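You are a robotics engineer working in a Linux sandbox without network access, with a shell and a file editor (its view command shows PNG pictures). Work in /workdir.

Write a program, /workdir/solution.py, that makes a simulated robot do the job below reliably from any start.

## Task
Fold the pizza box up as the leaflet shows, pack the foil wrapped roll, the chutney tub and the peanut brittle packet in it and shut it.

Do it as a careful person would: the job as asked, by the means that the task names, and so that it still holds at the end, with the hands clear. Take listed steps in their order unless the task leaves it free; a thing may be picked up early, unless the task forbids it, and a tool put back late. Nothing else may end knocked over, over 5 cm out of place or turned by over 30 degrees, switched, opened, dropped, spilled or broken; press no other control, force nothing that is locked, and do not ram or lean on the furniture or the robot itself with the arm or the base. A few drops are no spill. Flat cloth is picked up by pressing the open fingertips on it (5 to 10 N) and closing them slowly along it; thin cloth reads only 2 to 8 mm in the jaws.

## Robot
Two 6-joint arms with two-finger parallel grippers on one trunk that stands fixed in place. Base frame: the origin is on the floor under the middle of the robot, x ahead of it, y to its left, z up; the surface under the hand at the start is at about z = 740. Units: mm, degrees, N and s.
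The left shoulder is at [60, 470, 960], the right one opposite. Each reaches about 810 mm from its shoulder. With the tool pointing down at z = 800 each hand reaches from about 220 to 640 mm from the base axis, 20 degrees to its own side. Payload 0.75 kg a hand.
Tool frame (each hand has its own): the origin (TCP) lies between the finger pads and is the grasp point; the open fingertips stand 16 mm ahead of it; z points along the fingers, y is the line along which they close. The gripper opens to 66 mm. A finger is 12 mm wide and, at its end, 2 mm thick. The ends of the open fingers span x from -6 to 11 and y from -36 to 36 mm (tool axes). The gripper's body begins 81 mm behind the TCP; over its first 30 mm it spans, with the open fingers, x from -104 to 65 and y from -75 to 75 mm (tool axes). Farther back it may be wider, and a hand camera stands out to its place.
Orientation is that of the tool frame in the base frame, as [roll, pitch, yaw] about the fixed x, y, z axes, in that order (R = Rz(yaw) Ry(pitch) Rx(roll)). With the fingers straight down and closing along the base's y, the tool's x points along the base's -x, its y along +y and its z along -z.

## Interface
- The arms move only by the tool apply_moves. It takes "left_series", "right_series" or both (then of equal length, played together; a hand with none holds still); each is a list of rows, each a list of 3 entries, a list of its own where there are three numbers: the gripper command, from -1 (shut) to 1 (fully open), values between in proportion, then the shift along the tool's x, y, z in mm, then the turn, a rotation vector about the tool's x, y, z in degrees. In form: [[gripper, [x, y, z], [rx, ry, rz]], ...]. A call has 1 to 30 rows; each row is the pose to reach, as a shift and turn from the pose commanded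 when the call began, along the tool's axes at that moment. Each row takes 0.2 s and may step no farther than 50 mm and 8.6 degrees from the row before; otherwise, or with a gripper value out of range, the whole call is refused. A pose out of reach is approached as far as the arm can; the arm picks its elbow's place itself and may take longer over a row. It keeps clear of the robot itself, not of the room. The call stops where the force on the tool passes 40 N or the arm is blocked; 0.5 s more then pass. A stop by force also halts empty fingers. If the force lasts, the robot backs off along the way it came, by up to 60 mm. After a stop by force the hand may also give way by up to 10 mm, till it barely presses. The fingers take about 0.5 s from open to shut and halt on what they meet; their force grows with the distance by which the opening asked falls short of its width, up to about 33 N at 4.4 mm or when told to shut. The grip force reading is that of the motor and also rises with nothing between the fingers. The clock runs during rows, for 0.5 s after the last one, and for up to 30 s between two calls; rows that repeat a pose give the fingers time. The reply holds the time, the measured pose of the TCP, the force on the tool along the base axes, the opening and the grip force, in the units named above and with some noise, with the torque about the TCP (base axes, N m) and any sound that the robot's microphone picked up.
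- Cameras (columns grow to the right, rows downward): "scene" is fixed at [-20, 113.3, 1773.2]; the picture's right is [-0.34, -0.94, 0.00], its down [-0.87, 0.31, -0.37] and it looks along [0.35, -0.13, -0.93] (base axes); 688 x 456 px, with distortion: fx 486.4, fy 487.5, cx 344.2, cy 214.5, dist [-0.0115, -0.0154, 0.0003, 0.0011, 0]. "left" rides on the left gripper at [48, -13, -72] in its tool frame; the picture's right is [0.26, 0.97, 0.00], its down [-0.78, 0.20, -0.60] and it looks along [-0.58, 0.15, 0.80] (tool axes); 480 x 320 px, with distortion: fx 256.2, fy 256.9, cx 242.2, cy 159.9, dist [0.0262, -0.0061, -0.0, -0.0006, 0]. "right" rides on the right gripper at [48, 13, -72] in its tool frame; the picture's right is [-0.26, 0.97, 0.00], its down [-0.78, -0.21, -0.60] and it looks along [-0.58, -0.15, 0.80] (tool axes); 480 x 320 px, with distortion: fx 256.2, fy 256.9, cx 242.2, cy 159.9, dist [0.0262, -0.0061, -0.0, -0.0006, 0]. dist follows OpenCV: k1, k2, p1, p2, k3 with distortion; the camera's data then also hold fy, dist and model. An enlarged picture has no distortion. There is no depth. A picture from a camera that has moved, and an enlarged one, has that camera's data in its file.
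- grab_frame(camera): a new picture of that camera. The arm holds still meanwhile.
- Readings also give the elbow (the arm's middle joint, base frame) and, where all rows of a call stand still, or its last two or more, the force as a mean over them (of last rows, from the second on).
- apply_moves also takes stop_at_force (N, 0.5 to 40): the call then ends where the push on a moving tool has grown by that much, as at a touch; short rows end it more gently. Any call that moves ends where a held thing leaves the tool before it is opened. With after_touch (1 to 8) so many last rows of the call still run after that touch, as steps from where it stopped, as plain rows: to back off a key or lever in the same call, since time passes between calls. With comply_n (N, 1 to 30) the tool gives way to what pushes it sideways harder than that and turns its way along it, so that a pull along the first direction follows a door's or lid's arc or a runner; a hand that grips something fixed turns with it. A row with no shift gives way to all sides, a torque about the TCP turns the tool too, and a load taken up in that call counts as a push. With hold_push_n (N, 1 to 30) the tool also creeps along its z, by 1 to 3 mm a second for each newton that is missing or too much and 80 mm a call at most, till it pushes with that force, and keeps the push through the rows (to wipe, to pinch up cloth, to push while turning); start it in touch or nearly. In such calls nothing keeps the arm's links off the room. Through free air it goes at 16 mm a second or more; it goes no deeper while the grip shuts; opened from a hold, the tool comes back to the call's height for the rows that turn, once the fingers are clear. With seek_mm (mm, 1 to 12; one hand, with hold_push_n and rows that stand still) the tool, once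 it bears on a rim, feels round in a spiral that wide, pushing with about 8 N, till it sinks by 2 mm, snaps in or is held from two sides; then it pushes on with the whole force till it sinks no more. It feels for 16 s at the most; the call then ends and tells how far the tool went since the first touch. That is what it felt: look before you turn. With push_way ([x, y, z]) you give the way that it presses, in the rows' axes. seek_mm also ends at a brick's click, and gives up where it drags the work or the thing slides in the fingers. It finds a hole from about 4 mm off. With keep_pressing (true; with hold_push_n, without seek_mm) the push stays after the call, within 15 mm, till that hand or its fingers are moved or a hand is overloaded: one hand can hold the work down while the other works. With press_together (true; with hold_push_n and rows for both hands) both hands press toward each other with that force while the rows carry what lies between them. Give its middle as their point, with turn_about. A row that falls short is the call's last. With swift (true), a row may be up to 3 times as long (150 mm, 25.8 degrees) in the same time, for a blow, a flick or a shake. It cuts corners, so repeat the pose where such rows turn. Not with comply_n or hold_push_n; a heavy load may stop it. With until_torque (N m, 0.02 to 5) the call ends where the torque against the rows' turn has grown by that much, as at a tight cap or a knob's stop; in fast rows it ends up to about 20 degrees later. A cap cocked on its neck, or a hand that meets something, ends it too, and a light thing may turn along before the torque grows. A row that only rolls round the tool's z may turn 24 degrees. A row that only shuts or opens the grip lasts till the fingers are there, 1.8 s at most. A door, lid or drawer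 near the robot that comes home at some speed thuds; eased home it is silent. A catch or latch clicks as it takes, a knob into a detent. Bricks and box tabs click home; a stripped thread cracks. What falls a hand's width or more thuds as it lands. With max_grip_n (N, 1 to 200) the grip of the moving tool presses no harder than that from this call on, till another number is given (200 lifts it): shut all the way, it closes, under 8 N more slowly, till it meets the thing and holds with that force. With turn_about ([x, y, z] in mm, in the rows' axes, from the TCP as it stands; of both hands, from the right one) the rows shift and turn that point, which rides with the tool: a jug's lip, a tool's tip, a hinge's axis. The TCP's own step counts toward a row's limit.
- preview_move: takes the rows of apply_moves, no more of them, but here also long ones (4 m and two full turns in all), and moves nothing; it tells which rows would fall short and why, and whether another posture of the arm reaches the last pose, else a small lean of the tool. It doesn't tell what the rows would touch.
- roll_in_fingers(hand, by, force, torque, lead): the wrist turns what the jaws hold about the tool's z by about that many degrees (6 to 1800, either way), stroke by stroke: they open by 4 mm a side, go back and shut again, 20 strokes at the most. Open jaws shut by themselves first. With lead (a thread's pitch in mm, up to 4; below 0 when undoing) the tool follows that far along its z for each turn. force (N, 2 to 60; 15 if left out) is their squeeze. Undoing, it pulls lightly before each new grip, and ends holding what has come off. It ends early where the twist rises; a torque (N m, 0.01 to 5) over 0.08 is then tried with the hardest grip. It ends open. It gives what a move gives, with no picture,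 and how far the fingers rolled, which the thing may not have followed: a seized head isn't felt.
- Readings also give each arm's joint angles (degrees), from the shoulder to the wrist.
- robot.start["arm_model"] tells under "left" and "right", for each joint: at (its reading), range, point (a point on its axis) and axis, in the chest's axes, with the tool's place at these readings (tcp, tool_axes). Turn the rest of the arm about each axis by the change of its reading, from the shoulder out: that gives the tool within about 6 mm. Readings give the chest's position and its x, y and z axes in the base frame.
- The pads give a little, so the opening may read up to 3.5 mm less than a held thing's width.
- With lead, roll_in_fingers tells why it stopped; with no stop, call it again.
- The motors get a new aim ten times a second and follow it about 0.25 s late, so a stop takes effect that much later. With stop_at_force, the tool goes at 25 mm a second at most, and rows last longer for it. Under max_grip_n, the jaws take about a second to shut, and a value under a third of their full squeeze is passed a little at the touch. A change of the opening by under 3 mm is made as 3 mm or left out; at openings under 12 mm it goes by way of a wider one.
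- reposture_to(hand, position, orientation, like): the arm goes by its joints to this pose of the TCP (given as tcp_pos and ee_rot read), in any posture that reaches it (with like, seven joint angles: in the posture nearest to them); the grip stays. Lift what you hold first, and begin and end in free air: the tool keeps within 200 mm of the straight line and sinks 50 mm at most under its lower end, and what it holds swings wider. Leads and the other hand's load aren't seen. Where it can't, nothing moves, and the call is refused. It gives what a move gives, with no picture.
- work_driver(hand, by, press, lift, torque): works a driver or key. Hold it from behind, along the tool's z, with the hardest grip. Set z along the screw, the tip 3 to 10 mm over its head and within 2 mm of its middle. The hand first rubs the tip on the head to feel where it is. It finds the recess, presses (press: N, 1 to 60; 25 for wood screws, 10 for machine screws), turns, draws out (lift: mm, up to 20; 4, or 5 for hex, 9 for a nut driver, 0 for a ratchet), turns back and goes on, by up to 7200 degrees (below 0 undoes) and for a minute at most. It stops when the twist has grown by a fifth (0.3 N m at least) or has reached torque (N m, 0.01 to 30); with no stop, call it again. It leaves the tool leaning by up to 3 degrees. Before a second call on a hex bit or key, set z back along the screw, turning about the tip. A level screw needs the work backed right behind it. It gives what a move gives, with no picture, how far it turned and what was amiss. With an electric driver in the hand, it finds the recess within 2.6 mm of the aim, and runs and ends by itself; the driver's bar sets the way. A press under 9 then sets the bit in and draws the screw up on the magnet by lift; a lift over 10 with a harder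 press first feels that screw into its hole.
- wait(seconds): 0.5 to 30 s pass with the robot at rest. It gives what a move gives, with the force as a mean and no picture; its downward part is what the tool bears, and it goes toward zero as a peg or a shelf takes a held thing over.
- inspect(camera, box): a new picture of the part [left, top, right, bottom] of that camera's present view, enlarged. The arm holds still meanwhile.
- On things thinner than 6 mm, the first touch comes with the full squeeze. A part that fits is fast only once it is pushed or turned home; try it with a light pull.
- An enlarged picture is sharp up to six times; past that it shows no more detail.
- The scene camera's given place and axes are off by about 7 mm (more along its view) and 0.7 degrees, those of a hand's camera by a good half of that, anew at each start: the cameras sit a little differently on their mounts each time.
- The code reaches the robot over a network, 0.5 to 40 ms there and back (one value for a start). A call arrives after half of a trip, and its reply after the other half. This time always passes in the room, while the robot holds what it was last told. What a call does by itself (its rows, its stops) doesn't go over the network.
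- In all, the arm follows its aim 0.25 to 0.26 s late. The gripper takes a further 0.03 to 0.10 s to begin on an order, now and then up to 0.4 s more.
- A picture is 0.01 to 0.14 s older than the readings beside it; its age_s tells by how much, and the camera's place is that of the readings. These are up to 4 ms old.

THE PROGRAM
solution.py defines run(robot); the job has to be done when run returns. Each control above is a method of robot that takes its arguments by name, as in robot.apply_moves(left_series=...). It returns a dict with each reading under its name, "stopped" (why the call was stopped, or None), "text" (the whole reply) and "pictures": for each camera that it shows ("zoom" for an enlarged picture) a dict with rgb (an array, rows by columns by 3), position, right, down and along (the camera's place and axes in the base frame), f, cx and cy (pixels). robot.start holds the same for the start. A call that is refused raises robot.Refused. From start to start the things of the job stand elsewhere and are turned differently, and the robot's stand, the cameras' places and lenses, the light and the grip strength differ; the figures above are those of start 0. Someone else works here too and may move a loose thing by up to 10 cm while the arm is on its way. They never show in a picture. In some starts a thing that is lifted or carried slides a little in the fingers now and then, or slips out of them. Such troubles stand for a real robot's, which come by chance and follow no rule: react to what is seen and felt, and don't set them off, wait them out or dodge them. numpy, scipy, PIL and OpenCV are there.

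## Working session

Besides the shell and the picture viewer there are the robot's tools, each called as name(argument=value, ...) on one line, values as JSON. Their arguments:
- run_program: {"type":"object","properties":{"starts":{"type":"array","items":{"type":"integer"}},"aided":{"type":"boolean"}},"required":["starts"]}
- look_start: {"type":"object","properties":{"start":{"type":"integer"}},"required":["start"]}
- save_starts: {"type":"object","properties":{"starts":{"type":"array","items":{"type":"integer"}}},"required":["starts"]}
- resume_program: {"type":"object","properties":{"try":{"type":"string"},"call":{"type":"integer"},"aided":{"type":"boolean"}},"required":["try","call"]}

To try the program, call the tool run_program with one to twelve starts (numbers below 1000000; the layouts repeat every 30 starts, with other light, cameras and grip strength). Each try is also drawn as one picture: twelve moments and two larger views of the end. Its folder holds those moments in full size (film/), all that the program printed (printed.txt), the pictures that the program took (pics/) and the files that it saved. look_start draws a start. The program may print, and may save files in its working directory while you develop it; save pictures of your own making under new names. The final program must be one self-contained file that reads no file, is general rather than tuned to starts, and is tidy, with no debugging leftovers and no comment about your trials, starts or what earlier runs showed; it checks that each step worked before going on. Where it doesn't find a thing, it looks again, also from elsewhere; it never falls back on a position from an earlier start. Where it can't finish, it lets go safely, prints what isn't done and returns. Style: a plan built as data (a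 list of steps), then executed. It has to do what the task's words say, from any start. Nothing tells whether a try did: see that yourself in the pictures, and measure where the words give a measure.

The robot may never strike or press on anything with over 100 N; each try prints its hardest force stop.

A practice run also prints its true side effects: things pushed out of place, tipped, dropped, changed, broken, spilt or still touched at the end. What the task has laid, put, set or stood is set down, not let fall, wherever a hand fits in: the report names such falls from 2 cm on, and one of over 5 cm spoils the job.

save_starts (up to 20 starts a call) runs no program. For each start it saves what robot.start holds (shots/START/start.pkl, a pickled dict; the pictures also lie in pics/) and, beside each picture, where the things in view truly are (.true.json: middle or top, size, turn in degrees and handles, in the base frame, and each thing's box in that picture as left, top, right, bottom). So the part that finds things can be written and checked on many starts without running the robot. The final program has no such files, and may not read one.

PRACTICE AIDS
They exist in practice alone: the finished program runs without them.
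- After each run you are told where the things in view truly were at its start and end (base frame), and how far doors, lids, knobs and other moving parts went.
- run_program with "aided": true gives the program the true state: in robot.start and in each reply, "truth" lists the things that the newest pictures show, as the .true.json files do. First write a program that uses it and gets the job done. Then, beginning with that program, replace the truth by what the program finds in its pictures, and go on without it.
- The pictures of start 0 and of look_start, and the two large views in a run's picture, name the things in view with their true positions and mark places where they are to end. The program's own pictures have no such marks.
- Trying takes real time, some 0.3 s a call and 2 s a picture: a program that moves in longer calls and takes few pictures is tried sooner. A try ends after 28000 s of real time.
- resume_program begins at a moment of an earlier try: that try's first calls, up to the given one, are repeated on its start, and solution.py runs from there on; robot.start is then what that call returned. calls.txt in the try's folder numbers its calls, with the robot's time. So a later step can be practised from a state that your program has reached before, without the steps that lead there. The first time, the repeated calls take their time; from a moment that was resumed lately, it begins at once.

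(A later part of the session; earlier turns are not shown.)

```bash
cd /workdir && ls runs | tail -20
```

```text
137_start207
137_start208
137_start209
138_start186
139_start186
140_start186
141_start186
142_start186
143_start210
143_start211
143_start212
143_start213
143_start214
143_start215
143_start216
143_start217
143_start218
143_start219
143_start220
143_start221
```

```bash
cd /workdir && wc -l src/*.py && grep -n "==" runs/143_start212/log.txt | tail -30
```

```text
   233 src/a_geom.py
   460 src/b_vision.py
   293 src/c_motion.py
   460 src/d_fold.py
   135 src/dev.py
   655 src/e_job.py
  2236 total
1:== 0.1 find the blank (call 2, 2s)
3:== 1.1 check the arms against the cameras (call 5, 8s)
11:== 2.1 put the foil wrapped roll out of the way (call 26, 56s)
16:== 3.1 put the chutney tub out of the way (call 43, 85s)
23:== 4.1 put the peanut brittle packet out of the way (call 70, 128s)
30:== 5.1 slide the blank into place (call 95, 170s)
38:== 6.1 check the arms at the working place (call 118, 228s)
46:== 7.1 loosen the inner wall (call 141, 277s)
56:== 8.1 fold the near side up (call 182, 369s)
68:== 9.1 fold the far side up (call 240, 509s)
94:== 9.2 fold the far side up (call 358, 740s)
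106:== 10.1 turn the back ears in (call 414, 879s)
114:== 11.1 turn the front ears in (call 445, 972s)
122:== 12.1 bend the creases of the front wall (call 473, 1055s)
131:== 13.1 fold the front wall up (call 514, 1164s)
137:== 14.1 fold the inner wall down into its slots (call 536, 1214s)
157:== 15.1 slide the box on (call 580, 1306s)
163:== 16.1 press the tabs home (call 608, 1346s)
170:== 17.1 fold the back wall up (call 622, 1375s)
186:== 17.2 fold the back wall up (call 682, 1541s)
192:== 18.1 lay the lid back on the table (call 698, 1589s)
197:== 18.2 lay the lid back on the table (call 715, 1641s)
203:== 18.3 lay the lid back on the table (call 729, 1683s)
```

```bash
cd /workdir && sed -n 160,230p runs/143_start212/log.txt | cut -c1-330
```

```text
592 spot c 273,217 d-3,-1,0 true 280,215,752
597 spot p 531,213 d-2,-3,-1 true 537,208,749
608 look 100 376,62,-0 e-9,2,1 front=90/90 top=90/84 inner=90/95 nfe=90/90
== 16.1 press the tabs home (call 608, 1346s)
614 18 l 32,83,54 -33,83,54 e -1,-1,0 w 65.5 0.0 | 385,60,741 -1 t0 top=84 inner=95 
615 23 l 32,82,54 -33,82,54 e 0,-1,0 w 65.5 0.0 | 
616 28 l 32,81,54 -33,82,54 e -1,-2,0 w 65.5 0.3 | 
617 33 l 32,81,53 -34,81,53 e -1,-2,-1 w 65.5 0.0 | 384,60,741 -1 t0 top=87 inner=93 
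618 pressed l 32,81,53 -34,81,53 e -1,-2,-1 w 65.5 0.1 | 
622 look 99 376,62,-0 e-8,2,1 top=90/87 inner=90/92
== 17.1 fold the back wall up (call 622, 1375s)
629 grip 51.9 r 2,-299,1 2,-345,-1 e 2,-5,-1 w 46.0 12.5 | 385,57,742 -1 t0 
630 19 46.2 r 2,-299,2 2,-341,16 e 2,-7,-1 w 44.7 11.8 | flap=24 
638 look 98/96 377,67,-0 e-9,2,-0 ffe=90/90 flap=8
644 grip 51.3 r -1,-294,1 -1,-343,-1 e -1,-2,-2 w 48.6 12.2 | 386,63,742 -1 t0 flap=8 
645 30 46.2 r 0,-298,2 -1,-335,24 e 0,-6,-2 w 42.6 8.6 | flap=44 
653 look 98/92 378,71,0 e-9,1,0 flap=19
656 pin l -32,11,3 28,10,3 e -2,1,-3 w 59.5 0.1 | 386,70,741 0 t0 
657 look 99 378,71,0 e-8,1,0 ns=89/89 fs=90/89 nbe=85/78 fbe=85/77
662 under r -1,-283,48 -1,-329,2 e -1,-1,0 w 64.7 0.1 | flap=20 
664 flap r 1,-311,49 1,-312,47 e 1,3,2 w 2.1 20.4 | lid=5 flap=33 
666 up r -3,-191,205 -3,-193,205 e -3,2,-3 w 2.1 20.4 | 385,68,742 -1 t0 top=77 inner=102 lid=21 nbe=85 fbe=85 flap=26 
670 look 53 42 28 74 377,71,0 e-8,3,0 top=90/77 inner=90/102 back=15/16 lid=15/14 nbe=85/83 fbe=85/83
674 pushed r 25,-74,196 -26,-74,196 e 0,-1,-1 w 51.0 0.0 | 385,68,741 0 t0 back=67 lid=36 nbe=88 flap=20 
675 pushed r 26,-73,196 -25,-73,196 e 1,-1,-1 w 51.0 0.1 | 
682 look 75 75 40 378,68,-0 e-8,1,-0 back=30 lid=13
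== 17.2 fold the back wall up (call 682, 1541s)
685 pin l -32,11,3 28,10,3 e -2,1,-3 w 59.8 0.5 | 386,68,741 0 t0 back=29 lid=14 nbe=83 fbe=83 
686 look 76 378,68,0 e-8,0,0 back=30/29
690 pushed r 25,-74,195 -26,-73,195 e -1,-1,-2 w 51.0 0.1 | back=71 lid=31 fbe=88 
691 pushed r 25,-73,196 -26,-73,196 e 0,0,-1 w 51.0 0.1 | 
698 look 74 75 377,69,-0 e-8,1,-0 back=32
== 18.1 lay the lid back on the table (call 698, 1589s)
701 pin l -31,10,3 28,10,3 e -2,0,-3 w 59.5 0.4 | 385,68,741 0 t0 back=31 lid=15 fbe=83 
702 look 77 377,69,-0 e-8,1,-0 back=32/31
707 flat r 19,-169,-1 -26,-169,0 e -3,-4,-6 w 45.0 0.0 | 385,68,741 -1 t0 back=22 lid=74 
715 look 47 48 62 377,69,-0 e-8,1,1 back=35
== 18.2 lay the lid back on the table (call 715, 1641s)
718 pin l -33,12,3 26,12,3 e -4,2,-3 w 59.5 0.0 | back=14 lid=52 
719 look 42 377,69,-0 e-8,1,1 back=35/14 lid=14/52
STOP 723 stopped in row 14 (right hand): the force on the tool passed its limit at 40 N (the readings are from after th
TROUBLE 723 stopped in row 14 (right hand): the force on the tool passed its limit at 40 N (the readings are from after the stop)
729 look 48 11 50 64 378,69,-0 e-8,1,1
== 18.3 lay the lid back on the table (call 729, 1683s)
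733 pin l -34,11,3 26,11,3 e -4,1,-3 w 59.8 0.6 | 386,68,741 -1 t0 back=12 
734 look 44 378,69,-0 e-8,1,1
740 flat r 22,-165,6 -23,-165,6 e -1,0,0 w 45.0 0.0 | back=-0 lid=7 
748 look 96 97 47 379,69,-1 e-8,2,0 back=0
FAILED lay the lid back on the table it did not come out right
END sim 1737.8 real 872 cpu 38
```

```bash
cd /workdir && cat src/d_fold.py
```

```text
# ---------------------------------------------------------------- folding

def polar(angle, radius=1.0):
    """Point on a panel folded by this angle, in its crease's frame."""
    return vec(0, radius * np.cos(np.radians(angle)), radius * np.sin(np.radians(angle)))


def leaning(hand, lean, camera_out=True):
    """Tool axes in the box frame: jaws across the box, the hand leaning to its own side."""
    side = SIDE[hand] * Y
    return aim(-Z - side * np.tan(np.radians(lean)), side if camera_out else -side)


# Gripping a flat panel's edge: by how many degrees the jaws dip toward it, the push down and outward, and the grip.
Pinch = namedtuple("Pinch", "dip down outward grip")
LIGHT, FIRM, DEEP = Pinch(0, 22, 3, 10), Pinch(1.1, 29, 5, 13), Pinch(2, 29, 5, 13)
FIRM_FIRST, LIGHT_FIRST = (FIRM, FIRM, DEEP, LIGHT, FIRM), (LIGHT, LIGHT, LIGHT, FIRM, LIGHT)
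# Starting a flat panel: where along its crease, its depth, the side of the hand's camera, how far behind the crease
# the pinning fingertip stands, the hand's lean, its least tilt, the pinches to try, and the angle at which a finger
# gets under the edge.
Edge = namedtuple("Edge", "hand station length camera stance lean tilt pinches enough")
EDGES = {
    "near side": Edge("right", 0, 50.5, -Y, 9, 0, 18, LIGHT_FIRST, 10),
    "far side": Edge("right", -50, 50.5, -Y, 9, 0, 18, FIRM_FIRST, 10),
    "inner": Edge("left", 0, 47.7, -X, 2, -25, 38, LIGHT_FIRST, 14),
    "near wing": Edge("right", -240, 42.6, -Y, 9, 0, 18, FIRM_FIRST, 11),
    "far wing": Edge("right", -240, 42.6, -Y, 9, 0, 18, FIRM_FIRST, 11),
    "flap": Edge("right", 0, 43, -X, 9, 0, 18, FIRM_FIRST, 12),
}
# Folding it over: how the left hand pins the box (spot, lean, opening), where and with which tool axes the right one
# pushes, to what angle and how hard, and the angle to which the card then springs back.
Fold = namedtuple("Fold", "pin station axes end force rest")
FOLDS = {
    "near side": Fold(((15, 45), 45, 60), -15, leaning("right", 35), 146, 16, 83),
    "far side": Fold(((-15, 45), 45, 60), -15, leaning("right", 35), 146, 16, 83),
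    "near wing": Fold(((15, -190), 40, 44), -252, leaning("right", 35), 158, 8, 93),
    "far wing": Fold(((-15, -190), 40, 44), -252, leaning("right", 35), 159, 10, 93),
    "flap": Fold(((0, -185), 40, 44), 0, spin(X, 30) @ DOWN, 104, 4, 60),
}
LEVEL = -2.4      # tilt of the jaws at which the outer fingertip is just off the table


class Folder(Body):
    """Strokes of the fingers on the box, at the pose and the crease angles that it is believed to have."""

    def crease(self, name, station):
        """Frame at a point of a crease: x along it, y out to the unfolded panel's edge, z the way the panel rises.
        The lid is taken as pressed flat."""
        parent, point, axis, _ = PANELS[name]
        local = pose(vec(*point, CARD / 2) + station * np.abs(axis), np.c_[axis, np.cross(Z, axis), Z])
        return self.belief.box @ panel_poses(dict(self.belief.angles, back=0, lid=0))[parent] @ local

    def raised(self, hand, *shift):
        """Waypoint shifted from the hand's goal along the box's axes, as far as that is within reach."""
        return To(self.drawn_in(hand, pose(self.belief.box[:3, :3] @ shift) @ self.goal(hand)))

    def drawn_back(self, hand, distance):
        return To(self.drawn_in(hand, self.goal(hand) @ pose(-distance * Z)))

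    def pin(self, hand, spot, lean, opening=60.0, force=24.0, twist=0.0):
        """Press the box onto the table with both fingertips."""
        R, B = spin(Z, twist) @ leaning(hand, lean, lean > 42), self.belief.box
        self.reach(hand, To(B @ finger(R, vec(*spot, 14)), opening))
        self.go(hand, To(B @ finger(R, vec(*spot, 6))), To(push=-force * Z), pace=6)
        tips(self, hand, 'pin')

    def unpin(self, hand):
        self.go(hand, To(push=FREE), self.raised(hand, 0, 0, 10), pace=8)
        self.go(hand, self.raised(hand, 0, 0, 80))

    def drag(self, hand, target):
        """Slide the box over the table under the fingertips. It follows their turn only while it slides, so they
        go in small circles of the same sense on the way."""
        def suits(twist):
            on_floor = finger(spin(Z, twist) @ leaning(hand, 20, False), vec(*spot, 0))
            return self.can(hand, *[blend(B, target, t) @ on_floor for t in (0, 0.5, 1)])

        B = self.belief.box
        spot = np.clip(305 - B[0, 3], 0, 45), 0
        self.pin(hand, spot, 20, JAW, 16, next(filter(suits, (0, 20, -20, 40, -40)), 0))
        held, (far, turn) = inv(B) @ self.goal(hand), gap(B, target)
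        there = apply(target @ inv(B) @ self.tool(hand), TIP)
        circles, sense = round(max(0, turn / 2 - far / 100)), np.copysign(1, (inv(B) @ target)[1, 0]) * Z
        way = [pose(spin(sense, 360 * circles * t) @ X * min(18, 72 * circles * min(t, 1 - t)))
               @ blend(B, target, t) @ held for t in np.linspace(0, 1, 12 * circles + 2)]
        wiping = dict(pace=10, hold_push_n=7, push_way=(-self.goal(hand)[2, :3]).tolist())
        self.go(hand, *[To()] * 4, *map(To, way), To(), **wiping)
        for _ in range(5):
            tips(self, hand, 'dragged')
            miss = (there - apply(self.tool(hand), TIP)) * (1, 1, 0)
            if np.linalg.norm(miss) < 3:
                break
            self.go(hand, To(pose(miss) @ self.goal(hand)), To(), **wiping)
        self.arms[hand].rough = True
        self.unpin(hand)
        self.belief.put(target)

    def slide_by_front(self, hand, target):
        """Take the box by its finished front wall and slide it to a pose."""
        B, grip = self.belief.box, finger(DOWN, vec(0, 83.2, 30))
        self.reach(hand, To(B @ grip, 34), 20)
        self.settle(hand)
        self.go(hand, To(jaw=0), To(), To())
        if self.width(hand) < 4:
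            raise Trouble("the fingers missed the front wall")
        self.go(hand, To(target @ grip), To(), pace=12)
        self.go(hand, To(jaw=34), To(), To(), To(target @ pose(60 * Z) @ grip))
        self.belief.put(target)

    def lift_edge(self, name, pinch):
        """Pin the card behind a crease with one fingertip, grip the flat panel's edge with the other and tilt the
        hand, so that the edge stays raised."""
        hand, station, length, camera, stance, lean, least, *_ = EDGES[name]
        rest, F = max(0.0, self.belief.angles[name]), self.crease(name, station)
        side, outward = np.sign(F[:3, 0] @ camera), F[:3, 1]
        R = spin(Y, -side * lean) @ aim(-Z, side * X)

        def at(tilt, jaw, height=0.0):
            return F @ finger(spin(X, tilt) @ R, vec(0, -stance, height + CARD / 2), jaw, -np.sign(R[1, 1]))

        def span(tilt):
            rise = np.sin(np.radians(rest - LEVEL)) + stance / length * np.sin(np.radians(tilt - LEVEL))
            return length * np.sqrt(1 - rise ** 2) + stance * np.cos(np.radians(tilt))

        def slant():
            across = self.tool(hand)[:3, 1]
            return np.degrees(np.arcsin(across[2] * np.sign(across @ outward)))

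        def stage(tilt, squeeze=7.0):
            jaw = span(tilt) + slack
            return To(at(tilt, jaw), min(jaw - squeeze, JAW))

        level = wanted = LEVEL - pinch.dip * (rest < 4)
        slack, snug = 0.0, span(level)
        wide = min(JAW, snug + 7)
        self.reach(hand, To(at(level, wide, 8), wide), pinch.grip)
        self.settle(hand)
        self.go(hand, To(at(level, wide)), To(push=-7 * Z), pace=6)
        self.go(hand, To(at(level, snug), snug), To(), To(push=-pinch.down * Z - pinch.outward * outward), pace=6)
        for _ in range(3):
            if abs(slant() - wanted) < 0.35:
                break
            level -= slant() - wanted
            self.go(hand, To(at(level, snug)))
        self.go(hand, stage(level, 10), To(), To())
        tips(self, hand, f'grip {snug:.1f}')
        slack = np.clip(self.width(hand) - snug, -5, 2)
        top = max(least, np.interp(rest, (0, 5, 12), (18, 27, 36)))
        self.go(hand, stage(top / 2), stage(top), *[To()] * 5, pace=8)
        tips(self, hand, f'{top:.0f} {span(top) + slack:.1f}')
        self.go(hand, stage(top / 2), stage(top / 2, -5), To(push=FREE), pace=10)
        self.go(hand, self.raised(hand, 0, 0, 10), self.raised(hand, 0, 0, 75))

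    def press_over(self, hand, name):
        """Fold a raised panel past upright with one finger and let the crease set. One that has been folded
        already, but has sprung back too far, is pressed harder."""
        (_, station, R, end, force, rest), length = FOLDS[name], EDGES[name].length
        F = self.crease(name, station)
        R = spin(X, -4) @ F[:3, :3].T @ self.belief.box[:3, :3] @ R
        outer, start = np.sign(R[1, 1]), self.belief.angles[name]
        force += 3 * (start > rest - 20)
        lowest, face = 0.5 + 5 * abs(R[2, 0]), min(90, np.degrees(np.arctan2(-R[2, 2], -R[1, 2])))

        def at(angle, out=0.0, up=0.0):
            edge, jaw = polar(angle, length), np.interp(angle, (50, 90), (JAW, 36))
            tip = polar(angle, length - 11)
            if angle < face:
                tip = edge - polar(face, np.clip((edge[2] - lowest) / polar(face)[2], 0, 11))
            tip += polar(angle - 90, CARD / 2) + out * Y + polar(face, up)
            push = np.interp(angle, (40, 70), (-7, 0)) * Y
            push += polar(angle + 90, np.interp(angle, (40, end - 20, end), (0, min(5, force), force)))
            return To(F @ finger(R, tip, jaw, outer), jaw, F[:3, :3] @ push * (out == 0))

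        self.reach(hand, at(start, 7, 50))
        self.go(hand, at(start, 7, 8))
        self.settle(hand)
        self.go(hand, at(start, 7), at(start), To(), pace=4)
        tips(self, hand, 'start')
        self.go(hand, *[at(angle) for angle in np.arange(end, start, -6)[::-1]], pace=8)
        self.dwell()
        tips(self, hand, 'over')
        free = min(80, rest)
        self.go(hand, *[at(angle) for angle in np.linspace(end, free, 5)], at(free, 6, 45), pace=14)

    def fold_ear(self, hand, s):
        """The outer finger turns an ear in, low down; the inner one takes over and the jaws pinch it to its wall."""
        e, B, R = SIDE[hand], self.belief.box, leaning(hand, 25)
        root = apply(panel_poses(self.belief.angles)[SIDES[s] + " side"], (s * 94, e * 83.2, CARD / 2))

        def at(outer, inner, out, up=0.0):
            return To(B @ finger(R, root + vec(-s * (outer + inner) / 2, e * out, up)), inner - outer)

        self.reach(hand, at(-15, 35, 33))
        self.go(hand, at(10, 60, 34), at(25, 75, 26), at(31, 78, 12), at(29, 78, -6), at(19, 34, -6), pace=7)
        self.go(hand, at(18, 33, 12), at(-22, 33, 12), pace=4)
        tips(self, hand, 'swap')
        self.go(hand, at(-23, 38, -8), at(-22, 35, -28), at(-3, 25, -30), pace=7)
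        self.dwell()
        tips(self, hand, 'pinch')
        self.go(hand, at(-20, 44, -25), at(-20, 44, 8), at(-20, 44, 8, 60), pace=14)

    def across_front(self, outer, tilt, jaw=JAW, push=FREE):
        """Waypoint with the jaws across the front wall: the outer fingertip at this y and z, the hand leaning out."""
        B = self.belief.box
        return To(B @ finger(spin(X, -tilt) @ DOWN, vec(25, *outer), jaw, 1), jaw, B[:3, :3] @ push)

    def on_front(self, angle, radius, jaw=JAW, force=0.0):
        point = vec(0, 86.5, CARD / 2) + polar(angle, radius) + polar(angle - 90, CARD / 2)
        return self.across_front(point[1:], 45, jaw, polar(angle + 90, force))

    def loosen_front(self, hand):
        """Lift the front wall by the raised edge of its inner wall, so that it stays off the table."""
        def at(y, z):
            return self.across_front((y, z), 30)

        def bent(front, inner):
            return at(*apply(panel_poses(dict(front=front, top=10, inner=inner))["inner"], (0, 184, 0))[1:])

        self.reach(hand, at(202, 14))
        self.settle(hand)
        self.go(hand, at(202, 5), at(181, 5), at(178, 20), bent(15, 30), bent(30, 42), bent(42, 46), pace=6)
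        self.dwell()
        tips(self, hand, 'lifted')
        self.go(hand, bent(25, 35), bent(10, 22), at(205, 35), pace=10)

    def curl_inner(self, hand):
        """Fold the inner wall far over the front wall, which the other hand holds down."""
        B, R = self.belief.box, leaning(hand, 40)

        def at(y, z, push=FREE):
            return To(B @ finger(R, vec(0, y, z)), JAW, B[:3, :3] @ push)

        def bent(angle):
            off = CARD / 2 + 4.5 * abs(polar(angle - 140)[2])
            point = vec(0, 144.2, 2.8) + polar(angle, 38) + polar(angle - 90, off)
            return at(*point[1:], polar(angle + 90, np.interp(angle, (30, 150), (1, 4))))

        self.reach(hand, at(206, 15))
        self.settle(hand)
        self.go(hand, at(206, 6), at(186, 6), pace=6)
        tips(self, hand, 'under')
        self.go(hand, *map(bent, range(26, 157, 10)), pace=6)
        self.dwell()
        tips(self, hand, 'curl')
        self.go(hand, *map(bent, (130, 105, 80)), at(175, 60), pace=10)

    def raise_front(self, hand):
        """Wedge a finger under the front wall and stand it up against the ears."""
        at = self.across_front
        self.reach(hand, at((158, 12), 45))
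        self.settle(hand)
        self.go(hand, at((158, 3), 45), at((156, 2), 45, push=-4 * Z), at((132, 2), 45, push=-4 * Z), pace=5)
        tips(self, hand, 'under')
        self.go(hand, *[self.on_front(angle, 40, force=4) for angle in (20, 45, 65, 92)], pace=6)
        self.dwell(4)
        tips(self, hand, 'up')
        self.go(hand, self.on_front(65, 42), self.on_front(35, 48), pace=10)
        self.go(hand, self.raised(hand, 0, 40, 50))

    def hold_sides(self, hand):
        """Lay the fingers on the back ears and press: that stands both side walls upright and pins the box."""
        R, B = leaning(hand, 55, False), self.belief.box
        self.reach(hand, To(B @ finger(R, vec(0, -60, 62)), JAW))
        self.settle(hand)
        self.go(hand, To(B @ finger(R, vec(0, -60, 45))), To(push=-12 * Z), pace=5)
        self.go(hand, To(jaw=58), To(jaw=52), To(jaw=46), To(push=-20 * Z), pace=5)
        tips(self, hand, 'hold')

    def roll_front(self, hand):
        """One finger holds the front wall upright; the other turns the inner wall down over the ears."""
        def spanning(top, inner, height, down):
            outer = vec(0, 87.9, height)
            across = outer - apply(panel_poses(dict(front=90, top=top, inner=inner))["inner"], (0, 181, 0))
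            tilt = np.degrees(np.arctan2(-across[2], across[1]))
            return self.across_front(outer[1:], tilt, np.linalg.norm(across), vec(0, -3, -down))

        start = self.on_front(35, 48)
        self.reach(hand, start._replace(pose=pose((0, 40, 50)) @ start.pose), 200)
        self.go(hand, start, pace=15)
        self.go(hand, self.on_front(55, 47), self.on_front(72, 43, force=2), self.on_front(90, 38, force=3),
                self.on_front(90, 38, jaw=48, force=3), pace=5)
        tips(self, hand, 'up')
        for stage in ((3, 85, 36, 0), (5, 102, 33, 1), (8, 120, 29, 3), (12, 138, 24, 5), (25, 140, 20, 6)):
            self.go(hand, spanning(*stage), pace=5)
            tips(self, hand, stage)
        self.go(hand, self.across_front((87.9, 18), 0, 12, -6 * Z), To(self.across_front((87.9, 18), 0, 9).pose, 0),
                To(), To())
        self.dwell(4)
        tips(self, hand, 'shut')

    def bear_on_rim(self, hand, goal, most):
        """Press down harder step by step until the force passes `most`, then lift the fingers.
        Tells whether they have stayed on the rim."""
        for force in range(18, 40, 5):
            self.go(hand, To(goal, push=-force * Z), *[To()] * 5, pace=4)
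            tips(self, hand, force)
            slipped = apply(self.tool(hand), TIP)[2] < TABLE + 46
            if slipped or np.linalg.norm(self.reply[hand + "_contact_force"]) > most:
                break
        self.dwell(4)
        tips(self, hand, 'pressed')
        self.go(hand, To(push=FREE), self.drawn_back(hand, 16), pace=8)
        return not slipped

    def ease_grip(self, hand, play):
        """Keep the shut jaws snug on what they hold, but without squeezing it. The gripper leaves out small changes;
        if it ignores the force limit, it is opened by `play` mm instead."""
        self.go(hand, To(), To(), To(), max_grip_n=3)
        if self.reply[hand + "_grip_force"] > 10:
            self.go(hand, To(jaw=self.width(hand) + play), To(), To(), To(), max_grip_n=200)
        tips(self, hand, 'eased')

    def press_rim(self, hand):
        """Press the rim of the double wall, which the other hand spans, until both tabs have clicked."""
        B, R = self.belief.box, aim(vec(0.45, 0.2, -1), -Y)

        def at(y, z, force=0.0):
            return To(B @ finger(R, vec(-55, y, z)), 0, -force * Z)

        self.go(hand, To(B @ finger(R, vec(-66, 10, 110)), 0, FREE, True), To(at(83, 64).pose @ pose(-18 * Z)))
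        for y, play in ((83.5, 2.0), (85.5, 2.5), (82.0, 2.2), (85.0, 1.8)):
            self.go(hand, at(y, 64), pace=6)
            self.settle(hand)
            self.go(hand, at(y, 57), at(y, 56, 10), pace=4)
            tips(self, hand, 'touch')
            self.ease_grip(OTHER[hand], play)
            self.bear_on_rim(hand, at(y, 54).pose, 32)
            if self.has_clicked():
                break
            self.go(OTHER[hand], To(jaw=0), To(), To(), max_grip_n=200)
        self.go(hand, self.drawn_back(hand, 25), self.raised(hand, -10, -90, 25))

    def has_clicked(self):
        return self.heard.count("click") >= 2

    def seat_rim(self, hand):
        """Press the finished front wall's rim down with a fingertip over each tab."""
        def at(z):
            return self.belief.box @ finger(leaning(hand, -14), vec(0, 83.5, z))

        self.reach(hand, To(at(66), JAW))
        self.settle(hand)
        self.go(hand, To(at(57)), To(at(56), push=-10 * Z), pace=4)
        seated = self.bear_on_rim(hand, at(54), 27)
        self.go(hand, self.raised(hand, 0, 0, 50))
        return seated

    def hold_rim(self, hand):
        """Lay the fingers on the front wall's rim and press."""
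        R, B = leaning(hand, 55, False), self.belief.box
        self.reach(hand, To(B @ finger(R, vec(0, 76, 66)), 56))
        self.settle(hand)
        self.go(hand, To(B @ finger(R, vec(0, 76, 56))), To(push=-20 * Z), pace=5)
        tips(self, hand, 'rim')

    def lift_by_flap(self, hand):
        """Wedge a finger under the flap's raised edge, pinch the flap and swing the flat lid up with the back wall,
        so that it stays off the table. A pull outward keeps the lid's own crease straight."""
        B = self.belief.box

        def wedge(y, z, push=FREE):
            return To(B @ finger(spin(X, 45) @ DOWN, vec(0, y, z), JAW, -1), JAW, push)

        def at(back, flap, jaw=0.0, pull=0.0):
            poses = panel_poses(dict(back=back, flap=flap))
            grip = finger(aim(Y, -X), vec(0, -322, 0), jaw, -1)
            return To(B @ poses["flap"] @ grip, jaw, -pull * (B @ poses["lid"])[:3, 1])

        self.reach(hand, wedge(-356, 12), 20)
        self.settle(hand)
        self.go(hand, wedge(-356, 3), wedge(-354, 2, -4 * Z), wedge(-328, 2, -4 * Z), pace=5)
        tips(self, hand, 'under')
        self.go(hand, at(8, 37, JAW), at(8, 37, 8), To(), pace=6)
        self.go(hand, at(8, 37), To(), To())
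        tips(self, hand, 'flap')
        self.go(hand, at(8, 37, pull=7), *[at(back, 32, pull=7) for back in range(20, 61, 10)], pace=10)
        self.dwell()
        tips(self, hand, 'up')
        self.go(hand, at(45, 28, pull=3), at(25, 25), To(jaw=26), To(), To(), pace=12)
        self.go(hand, self.drawn_back(hand, 55))

    def lay_lid(self, hand):
        """Press the raised lid back onto the table, close to the back wall."""
        def at(share):
            angles = {name: share * self.belief.angles[name] for name in ("back", "lid")}
            point = apply(panel_poses(angles)["lid"], (0, -165, CARD + 3))
            return To(self.belief.box @ finger(leaning(hand, 10, False), point), 44)

        self.reach(hand, at(1.4))
        self.go(hand, *map(at, np.linspace(1, 0, 5)), To(push=-15 * Z), pace=7)
        self.dwell(10)
        tips(self, hand, 'flat')
        self.unpin(hand)

    def lift_by_wing(self, hand):
        """Take the flat lid by a folded wing and swing it up with the back wall, so that it stays off the table."""
        def at(angle):
            grip = apply(panel_poses(dict(back=angle))["lid"], (-77, -222, 27))
            return To(self.belief.box @ finger(leaning(hand, 40 - 0.75 * angle, False), grip))

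        self.reach(hand, To(at(0).pose @ pose(-55 * Z), 26))
        self.go(hand, at(0))
        self.settle(hand)
        self.go(hand, To(jaw=0), To(), To())
        tips(self, hand, 'wing')
        self.go(hand, *map(at, range(0, 81, 10)), pace=12)
        self.dwell()
        tips(self, hand, 'up')
        self.go(hand, at(65), at(50), at(35), To(jaw=26), To(), To(), pace=12)
        self.go(hand, self.drawn_back(hand, 55))

    def on_lid(self, hand, back, lid, station=-283.0, off=3.0):
        """Waypoint with both fingertips on the outside of the lid."""
        B, T = self.belief.box, panel_poses(dict(back=back, lid=lid))["lid"]
        R = leaning(hand, np.interp(back + lid, (20, 60), (50, 60)), False)
        return To(B @ finger(R, apply(T, (0, station, -off))), 50)

    def push_lid(self, hand, stages):
        """Get behind the open lid and push it through these stages of back wall angle, lid angle and station."""
        back, lid = self.belief.angles["back"], self.belief.angles["lid"]
        self.reach(hand, self.on_lid(hand, back, lid, -355, 0 if back + lid < 40 else 40))
        self.go(hand, self.on_lid(hand, back, lid, -335, 22), self.on_lid(hand, back, lid, off=22), pace=12)
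        ahead = [stage for stage in stages[:-1] if stage[0] + stage[1] > back + lid + 10] + [stages[-1]]
        self.go(hand, *[self.on_lid(hand, *stage) for stage in ahead], pace=10)
        tips(self, hand, 'pushed')

    def tucking(self, lid, flap, down=28.0, above=0.0):
        """Waypoint with one fingertip on the lid and the other on its flap."""
        B, poses = self.belief.box, panel_poses(dict(back=90, lid=lid, flap=flap))
        front = apply(poses["flap"], (0, -300 - down, 0))
        across = front - apply(poses["lid"], (0, -270, 0))
        R, jaw = spin(X, np.degrees(np.arctan2(across[2], across[1]))) @ DOWN, np.linalg.norm(across)
        return To(B @ finger(R, front + above * Z, jaw, 1), jaw)

    def tuck_flap(self):
        """The left hand takes the lowered lid over and tucks its flap in while the right one backs the box."""
        B, flap, R = self.belief.box, self.belief.angles["flap"], leaning("right", 50, False)
        self.go("left", self.tucking(64, flap, above=40)._replace(by_joints=True), self.tucking(64, flap, above=8),
                max_grip_n=20)
        self.go("left", self.tucking(68, flap), pace=6)
        tips(self, 'left', 'take')
        self.go("right", self.raised("right", 0, -90, 10), To(B @ finger(R, vec(0, -115, 44)), 50))
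        self.go("right", To(B @ finger(R, vec(0, -91, 44))), pace=6)
        self.go("left", self.tucking(70, 75), self.tucking(71, 92), pace=5)
        for flap in (120, 132, 142):
            for stage in ((72, flap), (76, flap - 3, 26), (80, flap - 10, 22)):
                self.go("left", self.tucking(*stage), pace=5)
                tips(self, 'left', stage)
            if self.miss("left")[2] < 5:
                break
        else:
            raise Trouble("the flap catches on the front wall")
        self.go("left", To(B @ finger(DOWN, vec(0, 35, 76), 50, -1), 50), To(B @ finger(DOWN, vec(0, 35, 56), 50, -1)),
                To(push=-8 * Z), pace=5)
        self.dwell()
        tips(self, 'left', 'press')
        self.go("right", self.raised("right", 0, -60, 20))
        self.unpin("left")
```

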